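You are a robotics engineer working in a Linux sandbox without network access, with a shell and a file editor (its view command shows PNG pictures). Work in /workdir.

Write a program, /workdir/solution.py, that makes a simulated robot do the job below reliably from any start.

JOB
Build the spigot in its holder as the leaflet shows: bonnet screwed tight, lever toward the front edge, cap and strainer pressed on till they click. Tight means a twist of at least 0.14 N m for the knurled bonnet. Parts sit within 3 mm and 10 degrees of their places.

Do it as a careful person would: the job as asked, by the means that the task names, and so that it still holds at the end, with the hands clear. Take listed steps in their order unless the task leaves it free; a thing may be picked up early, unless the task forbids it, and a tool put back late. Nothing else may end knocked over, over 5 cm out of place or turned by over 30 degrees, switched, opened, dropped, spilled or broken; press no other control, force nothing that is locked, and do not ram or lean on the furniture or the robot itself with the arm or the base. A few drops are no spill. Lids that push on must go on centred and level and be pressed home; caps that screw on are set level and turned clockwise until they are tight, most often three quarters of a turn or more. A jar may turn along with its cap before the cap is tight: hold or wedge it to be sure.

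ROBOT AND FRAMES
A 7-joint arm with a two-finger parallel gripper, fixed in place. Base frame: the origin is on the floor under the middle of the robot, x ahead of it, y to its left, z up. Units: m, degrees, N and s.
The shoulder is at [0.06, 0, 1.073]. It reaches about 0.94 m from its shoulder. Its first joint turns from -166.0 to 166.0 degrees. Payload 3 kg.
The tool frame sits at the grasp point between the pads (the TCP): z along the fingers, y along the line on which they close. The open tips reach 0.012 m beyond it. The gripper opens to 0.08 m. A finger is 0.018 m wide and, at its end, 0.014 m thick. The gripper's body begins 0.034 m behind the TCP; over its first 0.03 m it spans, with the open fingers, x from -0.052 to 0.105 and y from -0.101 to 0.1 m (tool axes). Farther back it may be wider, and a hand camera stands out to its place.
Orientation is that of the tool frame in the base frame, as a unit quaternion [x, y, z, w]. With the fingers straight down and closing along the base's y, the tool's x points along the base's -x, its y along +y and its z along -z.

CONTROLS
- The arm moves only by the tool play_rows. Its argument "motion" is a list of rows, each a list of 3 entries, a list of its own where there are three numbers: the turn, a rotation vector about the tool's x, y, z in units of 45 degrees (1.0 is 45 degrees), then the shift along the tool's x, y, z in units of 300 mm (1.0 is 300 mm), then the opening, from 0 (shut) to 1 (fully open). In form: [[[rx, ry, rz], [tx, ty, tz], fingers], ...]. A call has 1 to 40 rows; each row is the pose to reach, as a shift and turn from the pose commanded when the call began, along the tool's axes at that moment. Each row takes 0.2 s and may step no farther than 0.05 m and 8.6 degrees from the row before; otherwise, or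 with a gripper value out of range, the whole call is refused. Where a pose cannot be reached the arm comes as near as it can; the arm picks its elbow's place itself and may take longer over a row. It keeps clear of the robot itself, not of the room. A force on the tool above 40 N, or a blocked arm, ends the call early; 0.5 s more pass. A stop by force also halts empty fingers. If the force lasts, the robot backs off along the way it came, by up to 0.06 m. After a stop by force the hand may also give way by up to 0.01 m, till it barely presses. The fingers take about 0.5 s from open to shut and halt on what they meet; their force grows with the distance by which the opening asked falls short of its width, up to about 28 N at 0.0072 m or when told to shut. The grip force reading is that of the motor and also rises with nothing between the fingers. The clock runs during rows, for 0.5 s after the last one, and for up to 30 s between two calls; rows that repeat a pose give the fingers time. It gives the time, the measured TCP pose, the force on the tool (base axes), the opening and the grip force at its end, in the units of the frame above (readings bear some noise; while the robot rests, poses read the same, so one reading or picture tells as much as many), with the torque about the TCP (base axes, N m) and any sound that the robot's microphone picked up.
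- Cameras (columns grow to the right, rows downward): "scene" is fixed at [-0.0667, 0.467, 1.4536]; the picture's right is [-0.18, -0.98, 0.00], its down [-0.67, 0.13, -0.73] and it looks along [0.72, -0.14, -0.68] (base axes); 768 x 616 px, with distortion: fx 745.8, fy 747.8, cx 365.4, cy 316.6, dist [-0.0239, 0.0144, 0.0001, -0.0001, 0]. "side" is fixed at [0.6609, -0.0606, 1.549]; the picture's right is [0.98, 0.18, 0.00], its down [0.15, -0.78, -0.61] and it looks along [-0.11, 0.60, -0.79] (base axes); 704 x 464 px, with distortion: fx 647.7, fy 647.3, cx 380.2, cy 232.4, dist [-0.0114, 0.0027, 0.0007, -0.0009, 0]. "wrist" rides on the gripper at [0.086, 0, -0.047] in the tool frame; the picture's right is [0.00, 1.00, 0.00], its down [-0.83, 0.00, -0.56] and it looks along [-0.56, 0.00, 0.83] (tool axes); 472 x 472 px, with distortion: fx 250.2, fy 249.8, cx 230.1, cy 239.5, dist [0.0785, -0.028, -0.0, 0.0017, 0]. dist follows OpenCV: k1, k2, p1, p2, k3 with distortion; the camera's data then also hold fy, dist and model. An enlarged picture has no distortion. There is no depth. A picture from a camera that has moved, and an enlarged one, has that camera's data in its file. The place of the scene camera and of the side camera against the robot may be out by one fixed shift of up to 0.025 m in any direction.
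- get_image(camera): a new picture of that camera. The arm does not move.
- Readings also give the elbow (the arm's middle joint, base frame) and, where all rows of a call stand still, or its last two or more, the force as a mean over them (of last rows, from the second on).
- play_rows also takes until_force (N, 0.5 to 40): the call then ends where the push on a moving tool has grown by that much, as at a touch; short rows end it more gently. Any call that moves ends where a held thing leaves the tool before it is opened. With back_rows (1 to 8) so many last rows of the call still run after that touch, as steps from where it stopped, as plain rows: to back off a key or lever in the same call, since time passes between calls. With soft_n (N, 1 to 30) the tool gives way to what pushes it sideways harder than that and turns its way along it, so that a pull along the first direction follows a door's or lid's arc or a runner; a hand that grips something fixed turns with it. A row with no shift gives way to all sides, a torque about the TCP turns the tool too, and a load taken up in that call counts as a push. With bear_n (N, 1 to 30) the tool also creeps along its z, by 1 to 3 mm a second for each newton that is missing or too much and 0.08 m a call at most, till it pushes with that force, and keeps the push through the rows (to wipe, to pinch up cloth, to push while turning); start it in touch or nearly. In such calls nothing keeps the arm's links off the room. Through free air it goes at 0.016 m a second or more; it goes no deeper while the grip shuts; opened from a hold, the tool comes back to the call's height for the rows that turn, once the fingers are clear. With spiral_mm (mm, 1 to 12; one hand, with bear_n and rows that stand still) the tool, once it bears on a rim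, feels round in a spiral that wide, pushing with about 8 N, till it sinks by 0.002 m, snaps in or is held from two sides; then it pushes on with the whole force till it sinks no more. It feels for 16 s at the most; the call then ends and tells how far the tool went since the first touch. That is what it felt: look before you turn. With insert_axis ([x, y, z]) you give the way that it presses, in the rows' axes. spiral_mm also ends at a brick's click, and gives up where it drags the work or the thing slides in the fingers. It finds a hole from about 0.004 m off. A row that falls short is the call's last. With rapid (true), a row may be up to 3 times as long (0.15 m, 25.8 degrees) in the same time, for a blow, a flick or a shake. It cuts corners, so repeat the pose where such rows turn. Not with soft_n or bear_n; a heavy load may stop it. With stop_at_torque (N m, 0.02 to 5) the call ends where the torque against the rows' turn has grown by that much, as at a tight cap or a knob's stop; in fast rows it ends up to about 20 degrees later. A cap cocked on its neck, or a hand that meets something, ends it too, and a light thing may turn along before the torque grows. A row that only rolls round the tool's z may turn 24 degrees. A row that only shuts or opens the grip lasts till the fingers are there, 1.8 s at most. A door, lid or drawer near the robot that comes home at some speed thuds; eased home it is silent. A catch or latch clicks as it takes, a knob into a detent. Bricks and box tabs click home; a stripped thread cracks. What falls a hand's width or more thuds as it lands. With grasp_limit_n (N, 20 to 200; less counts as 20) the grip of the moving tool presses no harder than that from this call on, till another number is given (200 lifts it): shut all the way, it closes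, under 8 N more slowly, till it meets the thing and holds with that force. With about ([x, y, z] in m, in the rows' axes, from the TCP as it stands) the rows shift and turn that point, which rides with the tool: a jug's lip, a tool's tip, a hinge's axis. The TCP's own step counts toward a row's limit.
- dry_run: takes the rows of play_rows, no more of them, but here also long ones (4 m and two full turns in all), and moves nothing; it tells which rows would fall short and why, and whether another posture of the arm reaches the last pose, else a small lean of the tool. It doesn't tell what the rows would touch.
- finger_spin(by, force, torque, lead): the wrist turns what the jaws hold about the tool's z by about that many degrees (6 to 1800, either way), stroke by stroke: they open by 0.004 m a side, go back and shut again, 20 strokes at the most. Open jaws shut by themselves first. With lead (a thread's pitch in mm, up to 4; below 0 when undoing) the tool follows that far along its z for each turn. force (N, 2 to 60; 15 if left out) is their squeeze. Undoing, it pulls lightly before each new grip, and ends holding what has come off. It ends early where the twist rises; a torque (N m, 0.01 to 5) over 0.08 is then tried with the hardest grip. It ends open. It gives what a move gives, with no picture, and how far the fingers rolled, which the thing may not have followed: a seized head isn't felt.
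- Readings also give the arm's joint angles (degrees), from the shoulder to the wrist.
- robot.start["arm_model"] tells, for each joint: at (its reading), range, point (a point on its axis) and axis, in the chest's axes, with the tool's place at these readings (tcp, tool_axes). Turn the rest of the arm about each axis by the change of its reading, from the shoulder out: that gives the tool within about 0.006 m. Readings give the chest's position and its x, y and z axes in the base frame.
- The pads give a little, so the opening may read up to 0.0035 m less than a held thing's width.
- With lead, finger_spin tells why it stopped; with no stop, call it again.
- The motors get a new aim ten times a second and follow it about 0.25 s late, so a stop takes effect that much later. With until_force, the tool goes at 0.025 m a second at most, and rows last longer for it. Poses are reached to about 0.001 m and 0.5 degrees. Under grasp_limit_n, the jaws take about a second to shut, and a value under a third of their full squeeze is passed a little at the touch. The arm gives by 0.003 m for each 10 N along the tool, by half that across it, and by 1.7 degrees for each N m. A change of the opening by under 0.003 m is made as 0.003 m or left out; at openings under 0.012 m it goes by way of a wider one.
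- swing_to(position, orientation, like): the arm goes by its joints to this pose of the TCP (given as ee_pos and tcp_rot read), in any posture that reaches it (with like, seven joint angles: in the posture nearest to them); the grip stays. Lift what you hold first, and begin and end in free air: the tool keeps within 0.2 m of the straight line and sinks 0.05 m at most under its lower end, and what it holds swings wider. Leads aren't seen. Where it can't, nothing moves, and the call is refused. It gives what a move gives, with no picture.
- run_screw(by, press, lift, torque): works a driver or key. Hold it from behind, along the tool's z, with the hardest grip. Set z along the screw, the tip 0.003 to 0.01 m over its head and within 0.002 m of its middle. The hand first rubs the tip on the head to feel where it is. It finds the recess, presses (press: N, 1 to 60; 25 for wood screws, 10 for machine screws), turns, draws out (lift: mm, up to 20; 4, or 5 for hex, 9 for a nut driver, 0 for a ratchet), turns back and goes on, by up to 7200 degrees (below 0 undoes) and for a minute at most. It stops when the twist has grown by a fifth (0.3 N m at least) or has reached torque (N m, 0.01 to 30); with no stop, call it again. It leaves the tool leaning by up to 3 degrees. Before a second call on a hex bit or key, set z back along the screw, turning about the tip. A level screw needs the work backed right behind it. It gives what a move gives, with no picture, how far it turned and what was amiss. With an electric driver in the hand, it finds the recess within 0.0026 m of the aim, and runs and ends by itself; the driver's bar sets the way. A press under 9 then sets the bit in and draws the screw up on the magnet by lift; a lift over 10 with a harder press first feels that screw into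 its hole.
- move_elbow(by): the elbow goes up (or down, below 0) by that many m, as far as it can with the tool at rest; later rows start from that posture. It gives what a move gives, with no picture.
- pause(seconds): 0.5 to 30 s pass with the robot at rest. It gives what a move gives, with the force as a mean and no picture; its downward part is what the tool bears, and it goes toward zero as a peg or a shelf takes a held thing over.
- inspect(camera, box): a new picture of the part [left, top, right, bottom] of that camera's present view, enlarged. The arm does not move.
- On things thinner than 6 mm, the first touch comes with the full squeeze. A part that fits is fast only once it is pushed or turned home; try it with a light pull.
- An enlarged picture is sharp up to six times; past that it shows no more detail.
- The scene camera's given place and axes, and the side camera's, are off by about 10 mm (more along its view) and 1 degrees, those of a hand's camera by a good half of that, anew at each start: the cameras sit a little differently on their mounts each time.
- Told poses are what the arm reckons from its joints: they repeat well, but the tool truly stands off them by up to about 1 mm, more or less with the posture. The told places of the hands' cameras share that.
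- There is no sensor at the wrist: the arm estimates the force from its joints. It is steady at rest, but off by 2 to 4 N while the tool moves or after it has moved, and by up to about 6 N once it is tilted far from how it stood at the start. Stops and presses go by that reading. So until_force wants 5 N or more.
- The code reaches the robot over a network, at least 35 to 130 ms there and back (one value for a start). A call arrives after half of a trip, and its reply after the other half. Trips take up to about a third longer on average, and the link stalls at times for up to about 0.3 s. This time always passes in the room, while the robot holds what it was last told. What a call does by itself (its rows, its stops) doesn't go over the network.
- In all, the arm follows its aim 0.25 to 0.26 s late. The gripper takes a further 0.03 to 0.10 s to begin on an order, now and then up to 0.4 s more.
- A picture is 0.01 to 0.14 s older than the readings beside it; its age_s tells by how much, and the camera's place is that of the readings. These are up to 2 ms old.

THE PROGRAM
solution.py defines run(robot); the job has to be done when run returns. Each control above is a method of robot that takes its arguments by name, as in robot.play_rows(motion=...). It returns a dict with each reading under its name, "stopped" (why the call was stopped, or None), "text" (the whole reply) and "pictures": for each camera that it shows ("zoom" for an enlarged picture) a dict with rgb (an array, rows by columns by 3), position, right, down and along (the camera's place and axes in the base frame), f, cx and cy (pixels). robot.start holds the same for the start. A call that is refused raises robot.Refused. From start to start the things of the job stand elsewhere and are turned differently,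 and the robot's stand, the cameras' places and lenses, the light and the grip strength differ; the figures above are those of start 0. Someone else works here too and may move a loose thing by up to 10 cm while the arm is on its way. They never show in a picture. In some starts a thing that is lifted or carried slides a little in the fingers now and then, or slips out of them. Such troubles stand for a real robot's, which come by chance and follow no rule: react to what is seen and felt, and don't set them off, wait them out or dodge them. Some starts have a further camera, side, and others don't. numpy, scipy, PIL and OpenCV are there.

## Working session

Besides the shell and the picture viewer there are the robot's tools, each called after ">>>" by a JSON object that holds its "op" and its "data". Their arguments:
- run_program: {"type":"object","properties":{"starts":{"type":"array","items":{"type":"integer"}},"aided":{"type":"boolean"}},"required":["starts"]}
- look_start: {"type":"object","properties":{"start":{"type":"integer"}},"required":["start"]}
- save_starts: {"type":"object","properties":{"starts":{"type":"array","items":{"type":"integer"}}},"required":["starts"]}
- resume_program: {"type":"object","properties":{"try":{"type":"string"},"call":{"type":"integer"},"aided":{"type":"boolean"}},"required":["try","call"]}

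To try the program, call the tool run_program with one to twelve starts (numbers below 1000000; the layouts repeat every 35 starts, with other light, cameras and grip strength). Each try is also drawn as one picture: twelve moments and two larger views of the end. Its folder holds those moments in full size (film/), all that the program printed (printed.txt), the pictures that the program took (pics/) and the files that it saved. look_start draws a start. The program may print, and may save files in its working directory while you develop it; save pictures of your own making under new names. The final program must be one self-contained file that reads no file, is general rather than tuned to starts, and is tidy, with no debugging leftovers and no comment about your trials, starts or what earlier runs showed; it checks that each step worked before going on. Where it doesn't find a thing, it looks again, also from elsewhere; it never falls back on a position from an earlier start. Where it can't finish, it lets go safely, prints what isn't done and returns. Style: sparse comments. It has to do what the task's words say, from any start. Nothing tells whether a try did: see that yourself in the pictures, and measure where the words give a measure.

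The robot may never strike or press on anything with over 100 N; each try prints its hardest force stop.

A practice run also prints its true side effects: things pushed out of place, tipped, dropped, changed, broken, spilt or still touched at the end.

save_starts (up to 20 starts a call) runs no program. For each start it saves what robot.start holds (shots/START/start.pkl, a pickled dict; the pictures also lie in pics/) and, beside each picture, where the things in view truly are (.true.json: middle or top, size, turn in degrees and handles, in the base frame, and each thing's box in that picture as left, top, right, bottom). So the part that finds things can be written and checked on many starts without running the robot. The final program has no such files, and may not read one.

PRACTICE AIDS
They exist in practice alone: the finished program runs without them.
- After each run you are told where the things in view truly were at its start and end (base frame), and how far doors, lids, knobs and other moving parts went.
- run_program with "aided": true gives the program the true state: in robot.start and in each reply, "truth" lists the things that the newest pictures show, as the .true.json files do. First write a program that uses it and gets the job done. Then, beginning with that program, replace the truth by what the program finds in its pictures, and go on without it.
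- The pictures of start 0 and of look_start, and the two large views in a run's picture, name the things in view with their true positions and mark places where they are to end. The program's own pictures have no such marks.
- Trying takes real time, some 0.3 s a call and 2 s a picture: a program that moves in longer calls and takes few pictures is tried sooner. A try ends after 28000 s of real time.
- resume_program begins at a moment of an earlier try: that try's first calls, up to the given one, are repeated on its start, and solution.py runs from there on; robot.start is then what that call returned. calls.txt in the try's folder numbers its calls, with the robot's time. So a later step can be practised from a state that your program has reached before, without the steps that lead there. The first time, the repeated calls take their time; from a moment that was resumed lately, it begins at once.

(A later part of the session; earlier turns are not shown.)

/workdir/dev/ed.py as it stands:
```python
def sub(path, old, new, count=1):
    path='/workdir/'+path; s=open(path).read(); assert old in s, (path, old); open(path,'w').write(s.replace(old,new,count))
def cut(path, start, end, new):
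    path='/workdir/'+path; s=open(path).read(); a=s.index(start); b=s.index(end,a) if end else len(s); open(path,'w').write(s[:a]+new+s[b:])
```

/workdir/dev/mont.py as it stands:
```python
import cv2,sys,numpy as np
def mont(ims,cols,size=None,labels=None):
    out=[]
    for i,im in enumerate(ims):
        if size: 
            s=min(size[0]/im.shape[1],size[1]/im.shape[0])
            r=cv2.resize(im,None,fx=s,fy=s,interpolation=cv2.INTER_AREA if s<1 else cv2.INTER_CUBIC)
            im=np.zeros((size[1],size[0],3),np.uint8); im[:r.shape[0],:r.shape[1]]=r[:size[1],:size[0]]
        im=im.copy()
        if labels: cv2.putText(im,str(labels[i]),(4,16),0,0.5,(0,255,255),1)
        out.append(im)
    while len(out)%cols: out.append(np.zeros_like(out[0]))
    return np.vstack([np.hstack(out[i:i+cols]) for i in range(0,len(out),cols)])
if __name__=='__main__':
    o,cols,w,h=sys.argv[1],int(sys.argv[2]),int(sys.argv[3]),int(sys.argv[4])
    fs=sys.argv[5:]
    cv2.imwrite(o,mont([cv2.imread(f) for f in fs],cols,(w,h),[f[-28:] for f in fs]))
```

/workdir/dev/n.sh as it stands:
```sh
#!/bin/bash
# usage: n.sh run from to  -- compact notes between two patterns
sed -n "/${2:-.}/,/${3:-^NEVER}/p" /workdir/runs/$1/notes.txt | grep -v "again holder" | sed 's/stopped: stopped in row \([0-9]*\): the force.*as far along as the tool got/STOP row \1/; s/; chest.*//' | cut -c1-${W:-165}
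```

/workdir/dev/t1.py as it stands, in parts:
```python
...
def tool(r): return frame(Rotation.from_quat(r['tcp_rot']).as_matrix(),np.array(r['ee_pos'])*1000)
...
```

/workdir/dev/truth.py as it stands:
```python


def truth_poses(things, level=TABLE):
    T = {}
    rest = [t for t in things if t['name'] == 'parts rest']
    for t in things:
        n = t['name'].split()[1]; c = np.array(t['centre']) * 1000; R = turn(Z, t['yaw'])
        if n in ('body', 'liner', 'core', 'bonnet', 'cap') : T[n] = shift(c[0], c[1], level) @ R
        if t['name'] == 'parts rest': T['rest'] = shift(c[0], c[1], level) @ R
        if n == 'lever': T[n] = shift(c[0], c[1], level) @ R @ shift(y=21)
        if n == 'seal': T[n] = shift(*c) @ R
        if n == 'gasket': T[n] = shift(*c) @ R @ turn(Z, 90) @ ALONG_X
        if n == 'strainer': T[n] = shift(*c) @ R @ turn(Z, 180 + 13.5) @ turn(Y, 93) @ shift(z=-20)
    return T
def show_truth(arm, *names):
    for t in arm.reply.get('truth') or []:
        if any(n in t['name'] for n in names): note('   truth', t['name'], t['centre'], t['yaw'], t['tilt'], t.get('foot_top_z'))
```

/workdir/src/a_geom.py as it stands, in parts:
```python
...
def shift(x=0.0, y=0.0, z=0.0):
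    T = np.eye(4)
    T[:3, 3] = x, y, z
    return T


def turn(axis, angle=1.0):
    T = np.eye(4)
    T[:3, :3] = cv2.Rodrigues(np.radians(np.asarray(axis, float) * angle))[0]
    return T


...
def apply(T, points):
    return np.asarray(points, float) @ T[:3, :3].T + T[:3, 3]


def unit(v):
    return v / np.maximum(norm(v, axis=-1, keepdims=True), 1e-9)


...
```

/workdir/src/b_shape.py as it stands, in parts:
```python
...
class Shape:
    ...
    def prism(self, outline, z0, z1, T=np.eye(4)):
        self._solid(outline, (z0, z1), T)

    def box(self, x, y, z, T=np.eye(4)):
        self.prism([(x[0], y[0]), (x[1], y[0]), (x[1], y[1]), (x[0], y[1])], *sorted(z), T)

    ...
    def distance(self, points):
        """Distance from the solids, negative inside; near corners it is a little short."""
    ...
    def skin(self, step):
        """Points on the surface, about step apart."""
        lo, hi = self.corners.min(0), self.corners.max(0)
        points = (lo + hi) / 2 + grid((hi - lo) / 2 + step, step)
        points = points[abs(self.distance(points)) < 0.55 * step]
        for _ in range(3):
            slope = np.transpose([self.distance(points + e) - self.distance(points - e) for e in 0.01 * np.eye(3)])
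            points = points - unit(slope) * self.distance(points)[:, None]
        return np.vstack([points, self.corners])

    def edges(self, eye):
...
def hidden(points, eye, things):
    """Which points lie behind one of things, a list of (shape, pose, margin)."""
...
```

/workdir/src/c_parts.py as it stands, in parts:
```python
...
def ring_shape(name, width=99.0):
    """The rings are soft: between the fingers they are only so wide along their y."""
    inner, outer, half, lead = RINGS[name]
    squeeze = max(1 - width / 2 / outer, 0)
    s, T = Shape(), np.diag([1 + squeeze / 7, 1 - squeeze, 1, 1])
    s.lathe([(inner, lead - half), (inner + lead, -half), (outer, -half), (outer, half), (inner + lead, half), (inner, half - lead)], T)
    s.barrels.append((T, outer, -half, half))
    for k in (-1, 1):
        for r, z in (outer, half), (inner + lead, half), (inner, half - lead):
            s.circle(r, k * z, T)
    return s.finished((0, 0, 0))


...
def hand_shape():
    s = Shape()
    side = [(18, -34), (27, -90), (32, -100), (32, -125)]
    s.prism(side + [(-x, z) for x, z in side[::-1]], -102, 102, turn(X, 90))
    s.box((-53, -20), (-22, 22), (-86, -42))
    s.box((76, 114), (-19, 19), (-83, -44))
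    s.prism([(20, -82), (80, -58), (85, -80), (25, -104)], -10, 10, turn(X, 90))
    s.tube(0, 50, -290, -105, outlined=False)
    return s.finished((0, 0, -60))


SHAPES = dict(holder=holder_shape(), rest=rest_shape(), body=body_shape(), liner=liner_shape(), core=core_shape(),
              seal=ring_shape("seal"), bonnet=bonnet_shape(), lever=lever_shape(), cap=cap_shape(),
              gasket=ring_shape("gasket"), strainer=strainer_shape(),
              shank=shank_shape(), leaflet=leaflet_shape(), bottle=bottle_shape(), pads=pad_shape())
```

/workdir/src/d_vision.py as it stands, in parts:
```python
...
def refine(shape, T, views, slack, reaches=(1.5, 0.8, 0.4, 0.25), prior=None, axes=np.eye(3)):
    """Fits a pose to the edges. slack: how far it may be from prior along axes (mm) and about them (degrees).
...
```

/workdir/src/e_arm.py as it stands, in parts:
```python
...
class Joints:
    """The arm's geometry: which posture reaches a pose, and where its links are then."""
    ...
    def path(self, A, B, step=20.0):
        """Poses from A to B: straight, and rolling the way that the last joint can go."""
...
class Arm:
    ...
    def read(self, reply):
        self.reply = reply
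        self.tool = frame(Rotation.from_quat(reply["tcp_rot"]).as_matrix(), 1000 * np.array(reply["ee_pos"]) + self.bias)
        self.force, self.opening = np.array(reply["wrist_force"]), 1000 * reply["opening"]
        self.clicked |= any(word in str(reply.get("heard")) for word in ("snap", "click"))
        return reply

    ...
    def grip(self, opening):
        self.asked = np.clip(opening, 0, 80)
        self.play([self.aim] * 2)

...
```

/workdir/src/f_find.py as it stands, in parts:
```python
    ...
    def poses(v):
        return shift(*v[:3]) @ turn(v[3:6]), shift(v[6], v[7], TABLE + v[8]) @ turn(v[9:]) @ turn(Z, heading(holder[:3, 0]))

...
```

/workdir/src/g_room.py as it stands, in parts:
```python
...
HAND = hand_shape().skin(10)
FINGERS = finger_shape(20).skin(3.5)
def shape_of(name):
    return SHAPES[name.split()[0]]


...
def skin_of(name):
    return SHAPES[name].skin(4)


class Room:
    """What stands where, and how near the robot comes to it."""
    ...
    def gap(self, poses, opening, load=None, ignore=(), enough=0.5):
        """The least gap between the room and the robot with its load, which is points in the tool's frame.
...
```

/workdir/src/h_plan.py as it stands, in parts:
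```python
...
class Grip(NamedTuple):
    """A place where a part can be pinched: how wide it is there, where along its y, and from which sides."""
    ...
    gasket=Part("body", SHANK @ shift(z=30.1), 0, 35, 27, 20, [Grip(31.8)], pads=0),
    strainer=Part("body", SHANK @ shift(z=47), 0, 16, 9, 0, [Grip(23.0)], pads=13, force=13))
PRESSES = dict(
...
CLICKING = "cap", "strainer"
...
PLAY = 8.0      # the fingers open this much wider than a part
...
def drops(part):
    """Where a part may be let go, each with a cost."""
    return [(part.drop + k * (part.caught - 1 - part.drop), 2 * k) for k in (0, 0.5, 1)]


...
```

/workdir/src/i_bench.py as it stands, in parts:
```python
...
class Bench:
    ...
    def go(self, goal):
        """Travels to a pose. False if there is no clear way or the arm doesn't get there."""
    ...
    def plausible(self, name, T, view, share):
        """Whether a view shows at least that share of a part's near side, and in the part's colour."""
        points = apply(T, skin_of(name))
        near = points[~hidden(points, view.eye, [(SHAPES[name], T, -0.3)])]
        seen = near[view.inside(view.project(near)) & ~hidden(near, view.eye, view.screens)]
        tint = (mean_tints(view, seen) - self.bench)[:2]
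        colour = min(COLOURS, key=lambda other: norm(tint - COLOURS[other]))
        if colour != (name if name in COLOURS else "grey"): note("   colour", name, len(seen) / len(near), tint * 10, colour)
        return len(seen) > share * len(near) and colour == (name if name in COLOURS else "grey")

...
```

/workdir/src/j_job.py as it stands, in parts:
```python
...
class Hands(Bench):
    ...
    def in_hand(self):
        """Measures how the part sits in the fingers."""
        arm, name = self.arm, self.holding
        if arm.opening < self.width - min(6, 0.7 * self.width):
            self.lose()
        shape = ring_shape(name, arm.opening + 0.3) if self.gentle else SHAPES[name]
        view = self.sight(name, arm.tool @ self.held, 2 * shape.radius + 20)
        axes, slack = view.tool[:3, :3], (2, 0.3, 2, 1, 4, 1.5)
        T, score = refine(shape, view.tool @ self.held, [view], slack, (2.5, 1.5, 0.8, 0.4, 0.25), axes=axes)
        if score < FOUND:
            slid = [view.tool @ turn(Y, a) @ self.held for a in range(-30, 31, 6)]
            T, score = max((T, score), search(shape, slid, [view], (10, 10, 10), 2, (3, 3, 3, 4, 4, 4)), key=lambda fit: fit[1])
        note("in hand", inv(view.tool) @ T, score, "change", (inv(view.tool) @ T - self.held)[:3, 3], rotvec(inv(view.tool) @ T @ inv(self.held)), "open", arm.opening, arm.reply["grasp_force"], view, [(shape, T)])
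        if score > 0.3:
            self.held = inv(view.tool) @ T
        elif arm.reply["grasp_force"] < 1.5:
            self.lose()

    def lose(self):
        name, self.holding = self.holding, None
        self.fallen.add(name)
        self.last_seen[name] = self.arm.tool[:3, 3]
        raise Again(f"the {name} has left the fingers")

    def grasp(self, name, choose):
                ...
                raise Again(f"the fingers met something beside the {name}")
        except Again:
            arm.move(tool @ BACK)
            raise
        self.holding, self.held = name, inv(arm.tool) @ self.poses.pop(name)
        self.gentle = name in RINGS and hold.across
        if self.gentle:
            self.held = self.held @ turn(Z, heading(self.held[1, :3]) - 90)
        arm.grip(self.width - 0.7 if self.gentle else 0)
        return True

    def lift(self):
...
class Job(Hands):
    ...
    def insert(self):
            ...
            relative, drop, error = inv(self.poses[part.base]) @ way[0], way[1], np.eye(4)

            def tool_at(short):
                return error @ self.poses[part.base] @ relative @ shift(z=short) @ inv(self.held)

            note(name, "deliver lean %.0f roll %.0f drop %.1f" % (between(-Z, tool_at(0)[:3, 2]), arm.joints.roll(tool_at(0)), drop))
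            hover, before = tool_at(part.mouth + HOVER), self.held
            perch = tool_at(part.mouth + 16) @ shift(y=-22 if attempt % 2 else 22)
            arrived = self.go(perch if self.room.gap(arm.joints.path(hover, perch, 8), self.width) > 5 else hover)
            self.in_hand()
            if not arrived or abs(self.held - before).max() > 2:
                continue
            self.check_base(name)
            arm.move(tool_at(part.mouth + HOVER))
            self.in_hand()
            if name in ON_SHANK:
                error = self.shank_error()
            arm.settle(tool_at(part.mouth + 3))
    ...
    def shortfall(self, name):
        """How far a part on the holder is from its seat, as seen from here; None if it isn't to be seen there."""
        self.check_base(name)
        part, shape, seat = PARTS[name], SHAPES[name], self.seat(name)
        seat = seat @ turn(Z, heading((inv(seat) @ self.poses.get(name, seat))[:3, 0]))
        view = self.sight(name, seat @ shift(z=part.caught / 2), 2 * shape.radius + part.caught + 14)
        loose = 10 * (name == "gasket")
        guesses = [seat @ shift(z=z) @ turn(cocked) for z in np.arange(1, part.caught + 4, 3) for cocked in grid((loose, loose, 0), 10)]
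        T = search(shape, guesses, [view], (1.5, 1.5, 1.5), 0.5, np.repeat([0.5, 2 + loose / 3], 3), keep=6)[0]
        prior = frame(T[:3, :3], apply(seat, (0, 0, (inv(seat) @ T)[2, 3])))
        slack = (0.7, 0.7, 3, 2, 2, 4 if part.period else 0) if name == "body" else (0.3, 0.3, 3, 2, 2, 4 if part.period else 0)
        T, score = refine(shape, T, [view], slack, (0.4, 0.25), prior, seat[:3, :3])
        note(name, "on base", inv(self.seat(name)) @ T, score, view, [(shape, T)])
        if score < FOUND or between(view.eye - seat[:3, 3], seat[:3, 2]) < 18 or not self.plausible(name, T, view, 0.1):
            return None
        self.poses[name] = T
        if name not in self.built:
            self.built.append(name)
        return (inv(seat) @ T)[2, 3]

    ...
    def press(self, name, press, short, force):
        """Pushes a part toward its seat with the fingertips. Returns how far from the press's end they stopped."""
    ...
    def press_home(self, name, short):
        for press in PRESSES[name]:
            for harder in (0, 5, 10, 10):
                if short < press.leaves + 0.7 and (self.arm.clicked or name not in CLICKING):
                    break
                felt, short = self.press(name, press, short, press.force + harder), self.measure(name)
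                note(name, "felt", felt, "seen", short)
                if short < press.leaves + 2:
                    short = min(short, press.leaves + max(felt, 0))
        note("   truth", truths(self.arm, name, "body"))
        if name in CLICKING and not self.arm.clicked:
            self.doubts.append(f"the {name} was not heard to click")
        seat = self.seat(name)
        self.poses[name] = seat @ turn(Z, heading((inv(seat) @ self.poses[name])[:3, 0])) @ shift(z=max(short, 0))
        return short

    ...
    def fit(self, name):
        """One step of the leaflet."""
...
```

View /workdir/v/m1.png

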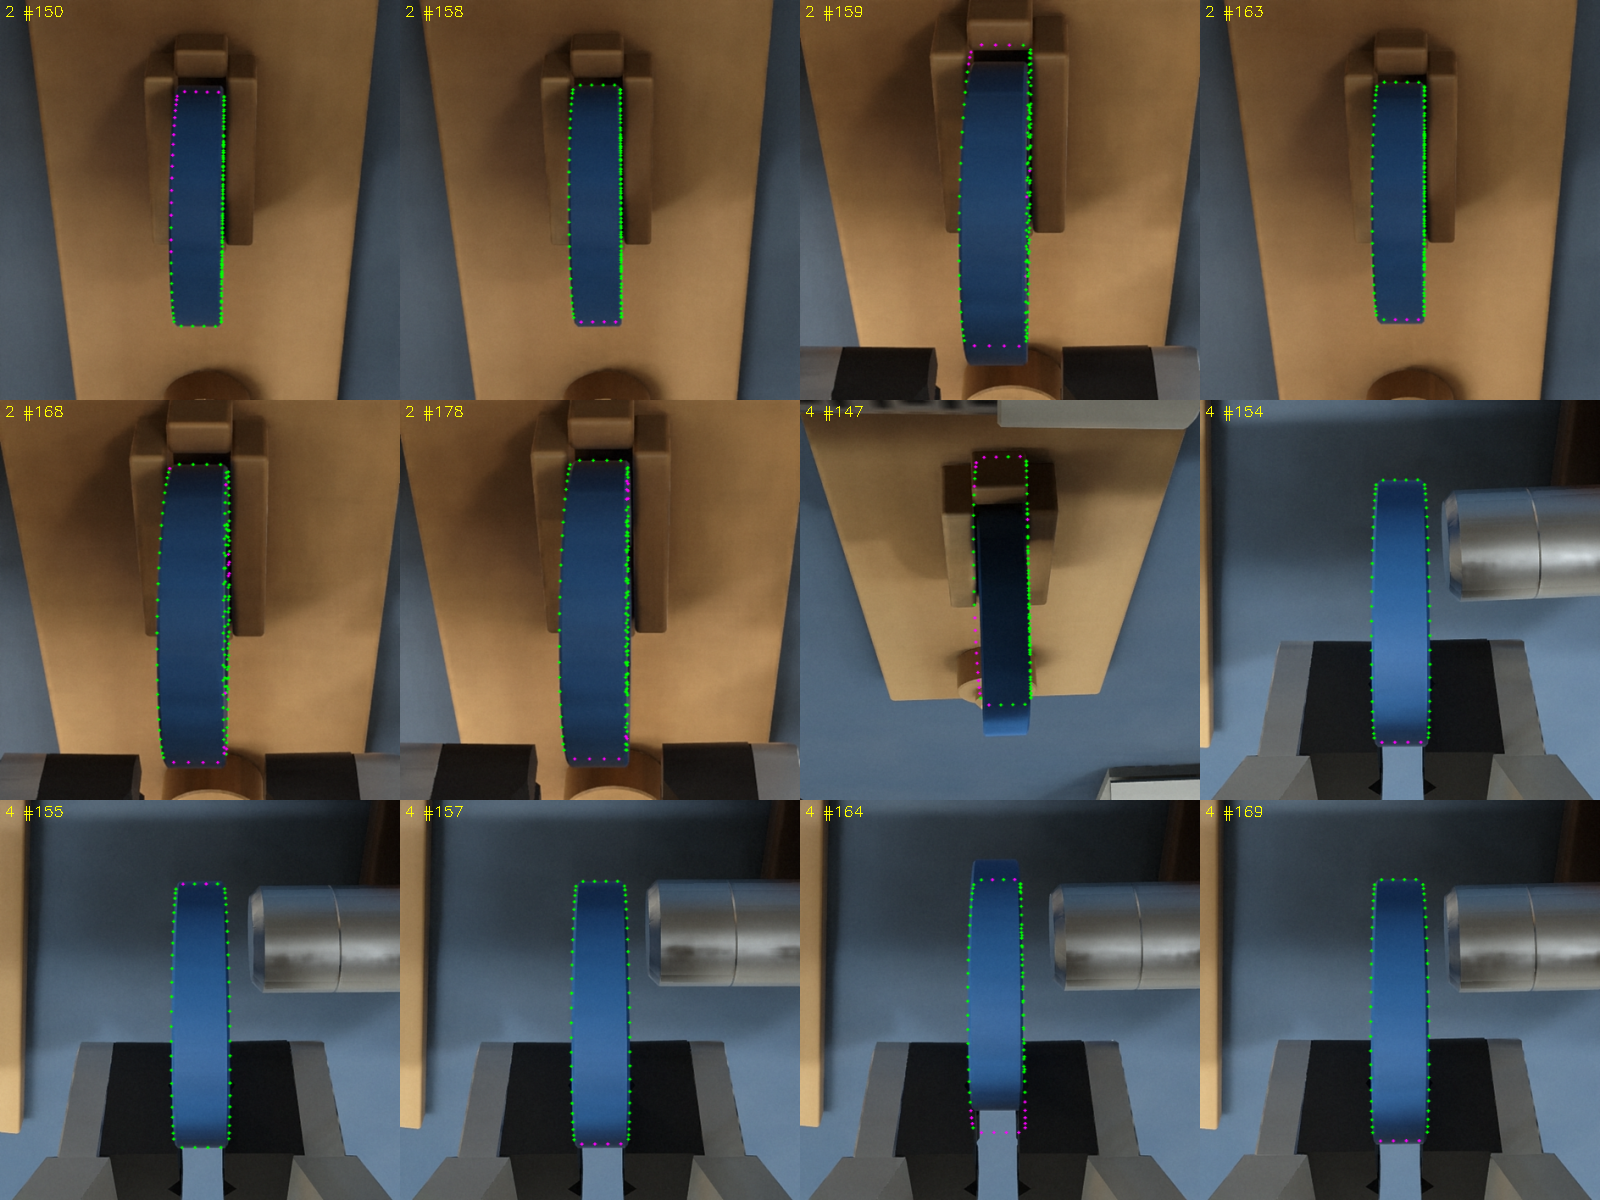

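```bash
cd /workdir && cat > dev/t25.py <<'E'
import sys,pickle,numpy as np
exec(open('/workdir/dev/lib.py').read()) if False else None
import glob
src=''.join(open(f).read() for f in sorted(glob.glob('/workdir/src/*.py')))
def note(*a): pass
exec(src)
d=pickle.load(open('/workdir/runs/040_start4/log.pkl','rb')); L=d['views']
J=Joints(d['start'])
for i in (154,155,156,157,158,164,169,170,176,179):
    v=L[i]; H=v['poses']['holder']; t=v['tool']
    room=Room(J); room.poses=v['poses']; room.level=H[2,3]
    P=inv(H)@t
    print(i,v['call'],P[:3,3].round(1),'z',P[:3,2].round(2),'y',P[:3,1].round(2),'gasket',(P@v['held'][1])[:3,3].round(1),'gap hand %.1f fingers %.1f'%(room.gap([t],None),room.gap([t],6)),np.round(v['joints']))
    pts=apply(t,HAND)
    print('    ',{n:round(float(shape_of(n).distance(apply(inv(T),pts)).min()),1) for n,T in room.poses.items() if shape_of(n).distance(apply(inv(T),pts)).min()<30})
print({n:(inv(H)@T)[:3,3].round(1).tolist() for n,T in L[154]['poses'].items()})
E
OMP_NUM_THREADS=1 python3 dev/t25.py; sed -n 348,360p runs/040_start4/calls.txt | cut -c1-200; grep -m1 "c352" runs/040_start4/notes.txt
```

```text
154 351 [70.2 18.6 70.8] z [-0.03 -0.09 -1.  ] y [-1.   -0.    0.03] gasket [69.9 -0.  63.6] gap hand 7.4 fingers 4.9 [ -0.  69.  10.  47. -12.  71. -37.]
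     {'core': 17.5, 'bonnet': 25.6, 'lever': 13.2, 'cap': 10.4}
155 353 [70.1 17.2 74.7] z [ 0.  -0.1 -1. ] y [-1.   -0.01 -0.  ] gasket [70.4 -1.7 67.8] gap hand 6.6 fingers 6.4 [ -0.  66.   9.  52. -13.  67. -36.]
     {'core': 15.5, 'bonnet': 27.5, 'lever': 13.2, 'cap': 9.6}
156 355 [69.9 18.1 72. ] z [-0.03 -0.08 -1.  ] y [-1.   -0.01  0.03] gasket [69.9 -0.6 65.3] gap hand 7.0 fingers 5.3 [ -1.  68.  10.  49. -11.  69. -38.]
     {'core': 15.9, 'bonnet': 26.4, 'lever': 12.9, 'cap': 10.0}
157 357 [69.3 18.  75.2] z [ 0.02 -0.1  -0.99] y [-1.   -0.01 -0.01] gasket [69.6 -1.  68.3] gap hand 7.3 fingers 7.1 [  0.  65.   8.  53. -13.  67. -36.]
     {'core': 16.5, 'bonnet': 26.9, 'lever': 13.0, 'cap': 10.3}
158 359 [70.3 18.6 70.5] z [-0.03 -0.09 -0.99] y [-1.    0.    0.03] gasket [70.  -0.3 63.7] gap hand 7.2 fingers 4.8 [ -0.  69.   9.  46. -11.  71. -37.]
     {'core': 17.7, 'bonnet': 25.2, 'lever': 13.3, 'cap': 10.2}
164 377 [70.6 18.2 74.9] z [ 0.01 -0.09 -1.  ] y [-1.   -0.01 -0.01] gasket [70.2 -0.4 67.5] gap hand 7.5 fingers 7.1 [  0.  65.   8.  52. -12.  67. -36.]
     {'core': 16.5, 'bonnet': 27.4, 'lever': 13.1, 'cap': 10.5}
169 394 [69.9 17.9 74.2] z [-0.   -0.09 -1.  ] y [-1. -0.  0.] gasket [69.7 -0.8 67.3] gap hand 7.4 fingers 6.5 [  0.  66.   8.  52. -11.  67. -37.]
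     {'core': 16.4, 'bonnet': 27.5, 'lever': 13.1, 'cap': 10.4}
170 396 [70.4 17.9 71.3] z [-0.04 -0.09 -1.  ] y [-1.   -0.01  0.04] gasket [70.1 -0.8 64. ] gap hand 6.9 fingers 4.7 [ -0.  68.   8.  47. -10.  70. -38.]
     {'core': 15.9, 'bonnet': 25.9, 'lever': 12.8, 'cap': 9.9}
176 415 [70.6 19.2 60. ] z [ 0.   -0.09 -1.  ] y [-1.  0. -0.] gasket [70.6 -0.5 52.6] gap hand 3.6 fingers 2.3 [  0.  67.   8.  51. -12.  66. -36.]
     {'body': 24.8, 'liner': 26.3, 'core': 13.0, 'seal': 20.8, 'bonnet': 12.9, 'lever': 10.9, 'cap': 6.6}
179 419 [70.5 18.9 59.9] z [ 0.   -0.09 -1.  ] y [-1.  0. -0.] gasket [70.5 -1.  52.4] gap hand 3.6 fingers 2.0 [  0.  67.   8.  51. -12.  66. -36.]
     {'body': 24.9, 'liner': 26.4, 'core': 12.7, 'seal': 20.8, 'bonnet': 12.9, 'lever': 10.5, 'cap': 6.6}
{'holder': [0.0, -0.2, -0.0], 'leaflet': [0.3, 224.5, -0.2], 'rest': [139.2, 37.0, -0.5], 'strainer': [116.0, -15.6, 17.5], 'bottle [488. 244. 740.]': [-312.5, -89.8, 0.5], 'bottle [608. 364. 740.]': [-312.7, 79.9, 0.5], 'bottle [548. 302. 740.]': [-312.6, -4.9, 0.5], 'body': [0.6, -1.3, 33.9], 'liner': [0.6, -1.3, 38.5], 'core': [1.1, -0.5, 37.9], 'seal': [0.7, -1.3, 70.9], 'bonnet': [0.8, -0.7, 61.4], 'lever': [1.4, -0.3, 83.1], 'cap': [1.2, -0.5, 95.0]}
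348 504.7 s play_rows
349 504.7 s inspect
350 508.3 s play_rows
351 508.3 s inspect
352 510.8 s play_rows
353 510.8 s inspect
354 513.4 s play_rows
355 513.4 s inspect
356 515.8 s play_rows
357 515.9 s inspect
358 518.5 s play_rows
359 518.5 s inspect
360 524.3 s play_rows
c352    stopped: stopped in row 8: the force on the tool passed its limit at 40 N (the readings are from after the stop); the commanded pose is now the measured one [-0.1, 0.5, 0.9]
```

```bash
cd /workdir && cat > dev/t25.py <<'E'
import sys,pickle,numpy as np
import glob
src=''.join(open(f).read() for f in sorted(glob.glob('/workdir/src/*.py')))
def note(*a): pass
exec(src)
d=pickle.load(open('/workdir/runs/040_start4/log.pkl','rb')); L=d['views']
hs=hand_shape(); print(len(HAND),len(FINGERS))
for i in (154,155,156,157,158,164,169,170,176,179,180,181):
    v=L[i]; H=v['poses']['holder']; t=v['tool']
    out=[]
    for n in ('cap','lever','bonnet'):
        p=apply(inv(t)@v['poses'][n],SHAPES[n].skin(1.5)); dd=hs.distance(p); k=dd.argmin()
        out.append((n,round(float(dd[k]),1),p[k].round(1).tolist()))
    print(i,out, (inv(H)@t)[:3,3].round(1))
print([ (x['name'],x['centre']) for x in L[154]['truth']])
E
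OMP_NUM_THREADS=1 python3 dev/t25.py; ls runs/040_start4 runs/040_start4/film
```

```text
1421 726
154 [('cap', 13.3, [13.4, 70.3, -33.1]), ('lever', 16.5, [11.1, 64.2, -21.4]), ('bonnet', 25.6, [0.1, 63.3, -8.4])] [70.2 18.6 70.8]
155 [('cap', 11.9, [11.3, 69.0, -32.0]), ('lever', 15.1, [9.0, 63.4, -20.1]), ('bonnet', 26.7, [-3.2, 69.3, -7.3])] [70.1 17.2 74.7]
156 [('cap', 12.2, [11.8, 70.0, -32.3]), ('lever', 15.5, [9.7, 64.0, -20.6]), ('bonnet', 26.4, [-1.3, 63.0, -7.6])] [69.9 18.1 72. ]
157 [('cap', 12.6, [12.2, 67.8, -32.2]), ('lever', 15.8, [9.8, 62.3, -20.2]), ('bonnet', 26.4, [-2.1, 71.7, -7.6])] [69.3 18.  75.2]
158 [('cap', 13.4, [13.7, 70.4, -33.4]), ('lever', 16.5, [11.3, 64.3, -21.7]), ('bonnet', 25.2, [0.3, 63.4, -8.8])] [70.3 18.6 70.5]
164 [('cap', 12.8, [12.4, 69.4, -32.0]), ('lever', 16.2, [10.1, 63.8, -20.1]), ('bonnet', 26.7, [-1.7, 73.1, -7.3])] [70.6 18.2 74.9]
169 [('cap', 12.7, [12.3, 68.9, -32.2]), ('lever', 16.0, [10.0, 63.2, -20.3]), ('bonnet', 26.6, [-2.0, 69.2, -7.4])] [69.9 17.9 74.2]
170 [('cap', 12.1, [11.7, 70.8, -32.3]), ('lever', 15.4, [9.5, 64.6, -20.7]), ('bonnet', 26.3, [-0.9, 62.2, -7.7])] [70.4 17.9 71.3]
176 [('cap', 8.7, [15.0, 69.3, -46.6]), ('lever', 12.0, [12.8, 63.6, -34.7]), ('bonnet', 12.3, [1.1, 73.0, -21.7])] [70.6 19.2 60. ]
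179 [('cap', 8.4, [14.7, 69.2, -46.6]), ('lever', 11.7, [12.5, 63.6, -34.7]), ('bonnet', 12.2, [0.5, 69.7, -21.8])] [70.5 18.9 59.9]
180 [('cap', 8.3, [14.6, 69.3, -46.6]), ('lever', 11.6, [12.4, 63.6, -34.7]), ('bonnet', 12.2, [0.4, 69.7, -21.8])] [70.5 18.8 59.9]
181 [('cap', 9.7, [16.4, 49.2, -47.0]), ('lever', 13.1, [14.2, 43.5, -35.1]), ('bonnet', 11.8, [2.4, 52.9, -22.2])] [50.5 20.7 59.4]
[('spigot body', [0.771, 0.084, 0.792]), ('valve liner', [0.772, 0.084, 0.793]), ('valve core', [0.771, 0.084, 0.811]), ('stem seal', [0.772, 0.083, 0.811]), ('spigot lever', [0.757, 0.068, 0.828]), ('shank gasket', [0.82, 0.035, 0.804]), ('knurled bonnet', [0.771, 0.084, 0.812]), ('stem cap', [0.771, 0.084, 0.843]), ('mesh strainer', [0.853, -0.024, 0.757]), ('parts rest', [0.895, 0.013, 0.748]), ('spigot leaflet', [0.957, 0.367, 0.873]), ('gift bottle', [0.547, 0.302, 0.812]), ('gift bottle', [0.607, 0.362, 0.812]), ('mint infuser', [1.096, -0.24, 0.763]), ('gift bottle', [0.486, 0.242, 0.812]), ('ginger infuser', [1.16, -0.177, 0.763])]
runs/040_start4:
calls.txt
film
film.png
log.pkl
notes.txt
pics
printed.txt
solution.py
state_body.pkl
state_bonnet.pkl
state_cap.pkl
state_core.pkl
state_gasket.pkl
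state_lever.pkl
state_liner.pkl
state_prepare.pkl
state_seal.pkl

runs/040_start4/film:
00_0s.png
01_22s.png
02_65s.png
03_93s.png
04_125s.png
05_158s.png
06_208s.png
07_260s.png
08_384s.png
09_474s.png
10_618s.png
11_758s.png
```

```bash
cd /workdir && dev/n.sh 040_start2 "DONE gasket" "END" | head -70; grep -h -A12 "strainer inserted" runs/03*_start*/notes.txt | cut -c1-120 | grep -v "again" | head -40; cat dev/t7.py
```

```text
c437 DONE gasket
c437 strainer plan lean 13 roll -102 G [-6.7 0.0 14.2 | z 0.985 -0.000 -0.174 yaw -0.0] 23.00
c439 strainer lies [485.2 448.3 757.9 | z 0.795 -0.605 -0.050 yaw 142.6] 0.61 change [-0.33 0.08 0.26 | 0.0 -0.0 0.0] #194
c439 strainer plan lean 13 roll -102 G [-6.7 0.0 14.2 | z 0.985 -0.000 -0.174 yaw -0.0] 23.00
c442 strainer lies [485.7 447.8 758.3 | z 0.796 -0.603 -0.056 yaw 143.2] 0.69 change [-0.49 -0.15 0.72 | -0.1 0.4 -0.0] #195
c446 in hand [-12.1 0.1 9.0 | z 0.985 -0.006 -0.173 yaw -0.1] 0.59 change [0.8, -0.3, -0.1] [-0.0, 0.2, -0.4] open 21.80 41.00 #196
c446 strainer deliver lean 11 roll -131 drop 0.0
c448 in hand [-12.2 0.1 9.0 | z 0.986 -0.003 -0.167 yaw 0.0] 0.57 change [-0.2, -0.1, -0.0] [0.0, -0.3, 0.1] open 21.80 40.50 #197
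c450    again body [-0.83 0.24 0.01 | 0.0 0.0 -0.0] 0.43 #199
c452 in hand [-12.2 0.1 9.0 | z 0.986 -0.004 -0.168 yaw 0.0] 0.56 change [0.0, 0.0, 0.0] [-0.0, 0.1, -0.0] open 21.80 40.70 #200
c453    shank [0.0, -0.0, 0.3] 0.25 #201
c455    heard snap in play_rows
c456 in hand [-12.3 0.1 9.0 | z 0.987 -0.003 -0.161 yaw 0.0] 0.57 change [-0.1, 0.0, -0.1] [0.0, -0.4, 0.0] open 21.80 40.80 #202
c456 strainer inserted [-1.01 -0.09 2.56 | 0.2 0.2 0.1] [8.4, -0.3, -1.5] True
c461    again body [0.43 -0.17 -0.01 | -0.0 0.0 0.3] 0.53 #204
c462 strainer on base [-0.37 0.01 0.79 | 0.3 0.8 -4.9] 0.57 #205
c462 strainer press lean 0 roll -133
c465    again body [0.49 0.12 -0.00 | 0.0 0.0 -0.0] 0.15 #207
c470    again body [0.90 0.15 -0.00 | 0.0 0.0 0.0] 0.12 #209
c471 strainer on base [0.07 -0.05 1.00 | 0.5 -0.6 -4.9] 0.53 #210
c471 strainer felt 4.83 seen 1.00
c471 strainer press lean 0 roll -133
c474    again body [0.55 0.09 -0.00 | 0.0 -0.0 0.0] 0.13 #212
c479    again body [0.43 0.23 -0.00 | 0.0 0.0 -0.0] 0.12 #214
c480 strainer on base [-0.00 -0.09 0.81 | 0.5 -0.6 -4.9] 0.51 #215
c480 strainer felt 4.93 seen 0.81
c480 strainer press lean 0 roll -133
c483    again body [0.40 0.17 -0.00 | 0.0 0.0 0.0] 0.14 #217
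c488    again body [0.67 0.14 -0.00 | 0.0 0.0 -0.0] 0.11 #219
c489 strainer on base [0.08 -0.12 0.70 | 0.5 -0.5 -4.9] 0.53 #220
c489 strainer felt 4.33 seen 0.70
c489 strainer press lean 0 roll -133
c492    again body [0.38 0.06 -0.00 | 0.0 0.0 -0.0] 0.11 #222
c497    again body [0.47 0.08 -0.00 | -0.0 0.0 -0.0] 0.11 #224
c498 strainer on base [0.01 -0.15 0.99 | 0.4 -0.8 -4.9] 0.53 #225
c498 strainer felt 4.79 seen 0.99
c498    truth [('body', [0.383, 0.455, 0.792], 0.0, 0), ('strainer', [0.45, 0.455, 0.792], -90.0, 90)]
c498 DONE strainer
c500    again body [0.32 0.00 -0.00 | 0.0 0.0 0.0] 0.11 #227
c500 body off [-2.84 -0.74 0.23 | 0.2 0.2 0.8]
c500 strainer plan lean 21 roll 46 G [-3.1 0.0 14.1 | z 0.940 0.000 -0.342 yaw 180.0] 23.00
c503 strainer lies [431.4 455.1 791.6 | z 1.000 0.003 0.008 yaw -84.3] 0.69 change [0.07 -0.09 -0.08 | 0.6 -0.5 -0.0] #228
c503 strainer plan lean 20 roll 47 G [-3.1 0.0 14.1 | z 0.940 0.000 -0.342 yaw 180.0] 23.00
c506 strainer lies [431.9 455.5 791.4 | z 1.000 0.002 0.015 yaw -79.8] 0.69 change [0.13 0.40 0.44 | 0.1 -0.4 0.0] #229
c513    again body [-0.89 -0.17 -0.00 | 0.0 -0.0 0.2] 0.45 #231
c513 body off [-0.89 -0.17 -0.00 | 0.0 -0.0 0.2]
c514 END cpu 115 real 736
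exec(open('dev/lib.py').read()); exec(open('dev/truth.py').read())
import json
def note(*a): pass
def layout(s):
    things={}
    for f in glob.glob(f'shots/{s}/pics/*.true.json'):
        for t in json.load(open(f))['things']: things[t['name']+(str(t['yaw']) if 'bottle' in t['name'] else '')]=t
    d=pickle.load(open(f'shots/{s}/start.pkl','rb')); room=Room(Joints(d)); room.poses.update(truth_poses(list(things.values())))
    bs=[t for t in things.values() if 'bottle' in t['name']]
    KN={0:(593.6,473.3,-45),1:(435,556.6,0),4:(771.8,85.4,-45),5:(535.3,503.3,0),7:(384.6,555.4,0),8:(535.7,505,0)}
    if s in KN: H=shift(*KN[s][:2],740)@turn(Z,KN[s][2])
    elif bs:
        yaw=-45 if any(round(t['yaw']) in(-70,-45,-20) for t in bs) else 0; b=bs[0]
        H=shift(b['centre'][0]*1000,b['centre'][1]*1000,740)@turn(Z,yaw)@shift(312,5-85*round((b['yaw']-yaw)/25))
    else:
        pic=d['pictures']['scene']; v=View(pic,told_pose(pic)); rest=room.poses.get('rest',room.poses.get('liner'))
        sp=min(holder_spots(v,room.joints.shoulder),key=lambda p:np.linalg.norm(p-rest[:3,3]))
        H=search(SHAPES['holder'],[shift(*sp)@turn(Z,a) for a in (0,-45)],[v],(30,30,0),2,(10,10,0,0,0,0))[0]
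    room.poses['holder']=H
    for k in(-1,0,1): room.poses[f'bottle {k}']=H@shift(-312,-5+85*k)
    if 'spigot leaflet' in things: L=things['spigot leaflet']; room.poses['leaflet']=shift(L['centre'][0]*1000,L['centre'][1]*1000,740)@turn(Z,L['yaw'])@shift(y=-96)
    if 'rest' in room.poses:
        for n,P in ON_REST.items(): room.poses[n]=room.poses['rest']@P[0]
    return room
if __name__=='__main__':
  for s in map(int,sys.argv[1:]):
    room=layout(s)
    if room is None: print(s,'no bottles'); continue
    pl=Planner(room); out=[]; t=time.time()
    for n,p in PARTS.items():
        seat=room.poses[p.base]@p.seat
        if n in room.poses:
            r=pl.plan(n,room.poses[n],seat,DOWN)
            if r is None: out.append(f'{n} NONE')
            else:
                T=r[0]@r[1]; del room.poses[n]; g,drop=pl.deliver(n,seat,inv(r[1]),r.width); g=g@r[1]
                out.append(f'{n[:3]} {between(-Z,T[:3,2]):.0f}>{between(-Z,g[:3,2]):.0f}'+('' if r.width==p.grips[0].width else f'w{r.width:.0f}')+('' if drop==p.drop else f'd{drop:.0f}'))
        else: out.append(f'{n[:3]} ?')
        room.poses[n]=seat
        if n in PRESSES: e=pl.pressing(n,PRESSES[n][-1],seat,p.drop); out[-1]+=' pNONE' if e is None else f' p{between(-Z,e[:3,2]):.0f}'
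    print(s,'|'.join(out),f'{time.time()-t:.0f}s',flush=True)
```

```bash
cd /workdir && cat > /tmp/e.py <<'E'
exec(open('dev/ed.py').read())
sub('src/c_parts.py','''    side = [(18, -34), (27, -90), (32, -100), (32, -125)]
    s.prism(side + [(-x, z) for x, z in side[::-1]], -102, 102, turn(X, 90))
''','''    s.prism([(17, -34), (28, -90), (-28, -90), (-17, -34)], -102, 102, turn(X, 90))
    s.box((-32, 32), (-102, 102), (-125, -90))
''')
sub('src/c_parts.py','''    s.barrels.append((T, outer, -half, half))
''','''    s.barrels += [(T, outer, -half, half)] * 3
''')
sub('src/b_shape.py','''        return np.vstack([points, self.corners])
''','''        rails = [np.linspace(a, b, int(2 * norm(b - a) / step) + 2) for a, b in self.corners.reshape(-1, 2, 3)]
        return np.vstack([points, *rails])
''')
sub('src/i_bench.py','''        points = apply(T, skin_of(name))
        near = points[~hidden(points, view.eye, [(SHAPES[name], T, -0.3)])]
''','''        shape, points = SHAPES[name], apply(T, skin_of(name))
        facing = shape.distance(apply(inv(T), points - unit(view.eye - points))) < -0.4
        near = points[facing & ~hidden(points, view.eye, [(shape, T, -0.3)])]
''')
sub('src/h_plan.py','''16, 9, 0, [Grip(23.0)]''','''16, 7, 0, [Grip(23.0)]''')
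sub('src/h_plan.py','''    return [(part.drop + k * (part.caught - 1 - part.drop), 2 * k) for k in (0, 0.5, 1)]''',
'''    return [(part.drop + k * (part.caught - part.drop), 4 * k) for k in (0, 0.25, 0.5)]''')
sub('src/j_job.py','''        if arm.opening < self.width - min(6, 0.7 * self.width):
            self.lose()
''','''        if arm.opening < self.width - min(6, 0.7 * self.width) or arm.reply["grasp_force"] < 1.5:
            self.lose()
''')
sub('src/j_job.py','''        axes, slack = view.tool[:3, :3], (2, 0.3, 2, 1, 4, 1.5)
        T, score = refine(shape, view.tool @ self.held, [view], slack, (2.5, 1.5, 0.8, 0.4, 0.25), axes=axes)
''','''        axes, slack, reaches = view.tool[:3, :3], (2, 0.3, 2, 1, 4, 1.5), (2.5, 1.5, 0.8, 0.4, 0.25)
        guesses = [view.tool @ shift(x, 0, z) @ self.held for x, z in ((0, 0), (3, 0), (-3, 0), (0, 3), (0, -3))]
        T, score = max((refine(shape, P, [view], slack, reaches, guesses[0], axes) for P in guesses), key=lambda fit: fit[1])
''')
sub('src/j_job.py','''            self.held = inv(view.tool) @ T
        elif arm.reply["grasp_force"] < 1.5:
            self.lose()
''','''            self.held = inv(view.tool) @ T
''')
sub('src/j_job.py','''        arm.grip(self.width - 0.7 if self.gentle else 0)
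        return True
''','''        for opening in (self.width - 1.3, self.width + PLAY, self.width - 2.6) if self.gentle else (0,):
            arm.grip(opening)
            note("   grip", opening, arm.opening, arm.reply["grasp_force"])
            if opening < self.width and arm.reply["grasp_force"] > 8:
                break
        return True
''')
sub('src/j_job.py','''            arrived = self.go(perch if self.room.gap(arm.joints.path(hover, perch, 8), self.width) > 5 else hover)
''','''            roomy = self.room.gap(arm.joints.path(hover, perch, 8), self.width, apply(self.held, skin_of(name))) > 3
            arrived = self.go(perch if roomy else hover)
''')
sub('src/j_job.py','''        loose = 10 * (name == "gasket")
''','''        loose = dict(seal=20, gasket=10).get(name, 0)
''')
sub('src/j_job.py','''        slack = (0.7, 0.7, 3, 2, 2, 4 if part.period else 0) if name == "body" else (0.3, 0.3, 3, 2, 2, 4 if part.period else 0)
''','''        play = 0.7 if loose or name == "body" else 0.3
        slack = play, play, 3, 2, 2, 4 if part.period else 0
''')
sub('src/j_job.py','''                if short < press.leaves + 0.7 and (self.arm.clicked or name not in CLICKING):
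''','''                if self.arm.clicked and short < 2 if name in CLICKING else short < press.leaves + 0.7:
''')
E
python3 /tmp/e.py && cat dev/lib.py dev/t22.py && (OMP_NUM_THREADS=1 python3 dev/t7.py $(seq 0 2 34) > /tmp/p0.txt 2>&1 & OMP_NUM_THREADS=1 python3 dev/t7.py $(seq 1 2 34) > /tmp/p1.txt 2>&1; wait; cat /tmp/p0.txt /tmp/p1.txt | sort -n)
```

```text
import glob,os,pickle,sys,time
for _f in sorted(glob.glob('/workdir/src/*.py')): exec(compile(open(_f).read(),_f,'exec'))
from mont import mont
def told(c): return frame(np.array([c['right'],c['down'],c['along']]).T,np.array(c['position'])*1000)
def overlay(view,items,zoom=1):
    im=cv2.resize(view.rgb[:,:,::-1],None,fx=zoom,fy=zoom,interpolation=cv2.INTER_CUBIC).copy()
    for shape,T in items:
        p,t=visible(shape,T,view)
        if not len(p): continue
        px=max(0.2*view.scale(apply(T,shape.middle)),1.2)
        g=gaps(view,T,p,t,px)[1]
        for a,gg in zip(view.project(apply(T,p)),g):
            cv2.circle(im,tuple(int(round(((x+.5)*zoom-.5)*8)) for x in a),9,(0,255,0) if np.isfinite(gg) else (255,0,255),-1,cv2.LINE_AA,3)
    return im
def logged(run, i):
    d=pickle.load(open(f'/workdir/runs/{run}/log.pkl','rb'))['views'][i]
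    v=View(dict(rgb=cv2.imdecode(d['png'],1),f=d['f'],cx=d['centre'][0],cy=d['centre'][1]),d['pose']); v.tool=d['tool']; v.opening=d['opening']; v.truth=d['truth']
    return v
def edge_image(view,zoom=2):
    im=cv2.resize(view.rgb[:,:,::-1],None,fx=zoom,fy=zoom,interpolation=cv2.INTER_CUBIC).copy()
    for a in view.edge_at: cv2.circle(im,tuple(int(round(((x+.5)*zoom-.5)*8)) for x in a),5,(0,0,255),-1,cv2.LINE_AA,3)
    return im
# replay shortfall offline on logged pictures
exec(open('dev/lib.py').read())
import re
OUT=[]
def note(*a):
    if str(a[1])=='on base': OUT.append('%s %.2f'%(a[2][:3,3].round(1),a[3]))
    if a[0].strip()=='plausible': OUT.append('%.2f %s %s'%(a[2],a[3].round(1),a[4]))
for run in sys.argv[1:]:
    D=pickle.load(open(f'runs/{run}/log.pkl','rb'))['views']
    def V(i):
        d=D[i]; v=View(dict(rgb=cv2.imdecode(d['png'],1),f=d['f'],cx=d['centre'][0],cy=d['centre'][1]),d['pose']); v.tool=d['tool']; return v
    job=Job.__new__(Job); job.holding=None; job.built=[]; job.bench=bench_tints(V(0),D[-1]['poses']['holder']); print(run,job.bench)
    job.check_base=lambda n:None
    class A: pass
    job.arm=A()
    for line in open(f'runs/{run}/notes.txt'):
        m=re.match(r'c\d+ (\w+) on base \[(\S+ \S+ \S+).*\] (\d\.\d\d) .*#(\d+)',line)
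        if not m: continue
        n,i=m[1],int(m[4]); job.poses=dict(D[i]['poses']); job.arm.look=lambda *a:V(i); job.arm.opening=D[i]['opening']
        OUT.clear(); t=time.time(); r=job.shortfall(n)
        print(i,n,'old',m[2],m[3],'| new',*OUT,'->',None if r is None else round(r,1),'%.1fs'%(time.time()-t))
0 bod 0>0|lin 10>10 p0|cor 0>0|sea 0>0 p0|bon 0>0|lev 0>0|cap 10>10 p0|gas 20>21 p20|str 23>20 p0 21s
1 bod 0>0|lin 0>0 p0|cor 0>0|sea 20>20 p0|bon 0>0|lev 0>0w12|cap 0>0 p0|gas 15>20w6 p20|str 13>11 p0 9s
2 bod 0>0|lin 0>0 p0|cor 0>0|sea 0>0 p0|bon 0>0|lev 0>0|cap 0>0 p0|gas 0>20w6 p20|str 13>11 p0 10s
3 bod 0>0|lin 0>0 p0|cor 34>34|sea 20>20 p0|bon 10>10|lev 10>10|cap 0>0 p0|gas 25>21 p25|str 13>11 p0 16s
4 bod 0>0|lin 0>0 p0|cor 0>0|seal NONE p0|bon 0>0|lev 0>0w12|cap 0>0 p0|gas 30>60w6 p25|str 20>11 p0 13s
5 bod 0>0|lin 0>0 p0|cor 0>0|sea 20>20 p0|bon 10>10|lev 0>0|cap 20>20 p0|gas 15>15w6 p25|str 20>11 p0 19s
6 bod 0>0|lin 0>0 p0|cor 0>0|sea 0>0 p0|bon 0>0|lev 0>0|cap 0>0 p0|gas 0>25w6 p20|str 13>11 p0 10s
7 bod 0>0|lin 0>0 p0|cor 0>0|sea 10>10 p0|bon 20>20|lev 0>0|cap 0>0 p0|gas 0>25w6 p20|str 23>20 p0 21s
8 bod 0>0|lin 0>0 p0|cor 0>0|sea 28>28 p0|bon 0>0|lev 0>0|cap 0>0 p0|gas 30>15w6 p25|str 20>11 p0 17s
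9 bod 0>0|lin 0>0 p0|cor 0>0|sea 0>0 p0|bon 0>0|lev 0>0w62|cap 0>0 p0|gas 15>25w6 p20|str 13>11 p0 9s
10 bod 0>0|lin 0>0 p0|cor 0>0|sea 0>0 p0|bon 0>0|lev 0>0w62|cap 0>0 p0|gas 30>25w6 p20|str 23>20 p0 14s
11 bod 0>0|lin 0>0 p0|cor 0>0|sea 0>0 p0|bon 10>10|lev 0>0|cap 10>10 p0|gas 10>18d22 p20|str 13>11 p0 22s
12 bod 0>0|lin 10>10 p0|cor 0>0|sea 0>0 p0|bon 0>0|lev 0>0|cap 0>0 p0|gas 0>25w6 p20|str 13>11 p0 12s
13 bod 0>0|lin 10>10 p0|cor 0>0|sea 10>10 p0|bon 0>0|lev 0>0|cap 0>0 p0|gas 25>22 p25|str 13>11 p15 30s
14 bod 0>0|lin 0>0 p0|cor 0>0|sea 28>28 p0|bon 0>0|lev 0>0|cap 0>0 p0|gas 20>28 p20|str 20>11 p0 27s
15 bod 10>10|lin 0>0 p0|cor 0>0|sea 28>28 p0|bon 10>10|lev 0>0w12|cap 0>0 p0|gas 30>15w6 p25|str 15>5 p0 31s
16 bod 0>0|lin 20>20 p0|cor 34>34|sea 10>10 p0|bon 10>10|lev 0>0w62|cap 0>0 p0|gas 0>15w6 p20|str 23>20 p0 15s
17 bod 0>0|lin 0>0 p0|cor 0>0|sea 34>34 p0|bon 0>0|lev 0>0|cap 10>10 p0|gas 30>20w6 p25|str 15>5 p10 24s
18 bod 0>0|lin 10>10 p0|cor 0>0|sea 0>0 p0|bon 0>0|lev 0>0|cap 0>0 p0|gas 0>20w6 p30|str 23>20 p0 9s
19 bod 0>0|lin 0>0 p0|cor 0>0|sea 0>0 p0|bon 0>0|lev 0>0|cap 0>0 p0|gas 0>25w6 p20|str 13>11 p0 7s
20 bod 0>0|lin 0>0 p0|cor 0>0|sea 28>28 p0|bon 0>0|lev 10>10|cap 0>0 p0|gas 30>20w6 p20|str 20>11 p0 17s
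21 bod 0>0|lin 28>28 p0|cor 0>0|sea 20>20 p0|bon 0>0|lev 20>20|cap 0>0 p0|gas 15>45 p25|str 15>5 p15 16s
22 bod 0>0|lin 0>0 p0|cor 0>0|seal NONE p0|bon 0>0|lev 0>0w62|cap 0>0 p0|gas 20>25 p10|str 20>11 p15 15s
23 bod 0>0|lin 0>0 p0|cor 0>0|sea 10>10 p0|bon 0>0|lev 10>10w12|cap 0>0 p0|gas 0>25w6 p20|str 23>20 p0 9s
24 bod 0>0|lin 0>0 p0|cor 0>0|sea 0>0 p0|bon 10>10|lev 0>0|cap 0>0 p0|gas 0>20w6 p20|str 23>20 p0 15s
25 bod 0>0|lin 0>0 p0|cor 0>0|seal NONE p0|bon 0>0|lev 0>0|cap 0>0 p0|gas 30>36 p25|str 15>5 p0 14s
26 bod 0>0|lin 0>0 p0|cor 0>0|sea 0>0 p0|bon 0>0|lev 0>0|cap 0>0 p0|gas 0>25w6 p20|str 13>11 p0 12s
27 bod 0>0|lin 10>10 p0|cor 0>0|sea 0>0 p0|bon 10>10|lev 10>10w12|cap 0>0 p0|gas 0>20w6 p20|str 13>11 p0 11s
28 bod 0>0|lin 0>0 p0|cor 0>0|sea 20>20 p0|bon 10>10|lev 10>10w62|cap 0>0 p0|gas 15>20w6 p20|str 20>11 p0 19s
29 bod 0>0|lin 0>0 p0|cor 0>0|sea 10>10 p0|bon 0>0|lev 10>10|cap 0>0 p0|gas 0>15w6 p20|str 13>11 p0 8s
30 bod 0>0|lin 0>0 p0|cor 0>0|sea 10>10 p0|bon 0>0|lev 0>0|cap 0>0 p0|gas 0>25w6 p20|str 13>11 p0 14s
31 bod 28>28|lin 0>0 p0|cor 0>0|sea 20>20 p0|bonnet NONE|lev 0>0w62|cap 0>0 p0|gas 18>22 p25|str 20>11 p0 17s
32 bod 0>0|lin 0>0 p0|cor 20>20|sea 34>34 p0|bon 20>20|lev 0>0w12|cap 0>0 p0|gas 30>60w6 p36|str 15>5 p15 27s
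33 bod 10>10|lin 0>0 p0|cor 0>0|sea 20>20 p0|bon 0>0|lev 0>0|cap 0>0 p0|gas 33>36 p20|str 20>11 p0 19s
34 bod 0>0|lin 10>10 p0|cor 0>0|sea 20>20 p0|bon 10>10|lev 0>0|cap 0>0 p0|gas 30>15w6 p25|str 15>5 p0 24s
```

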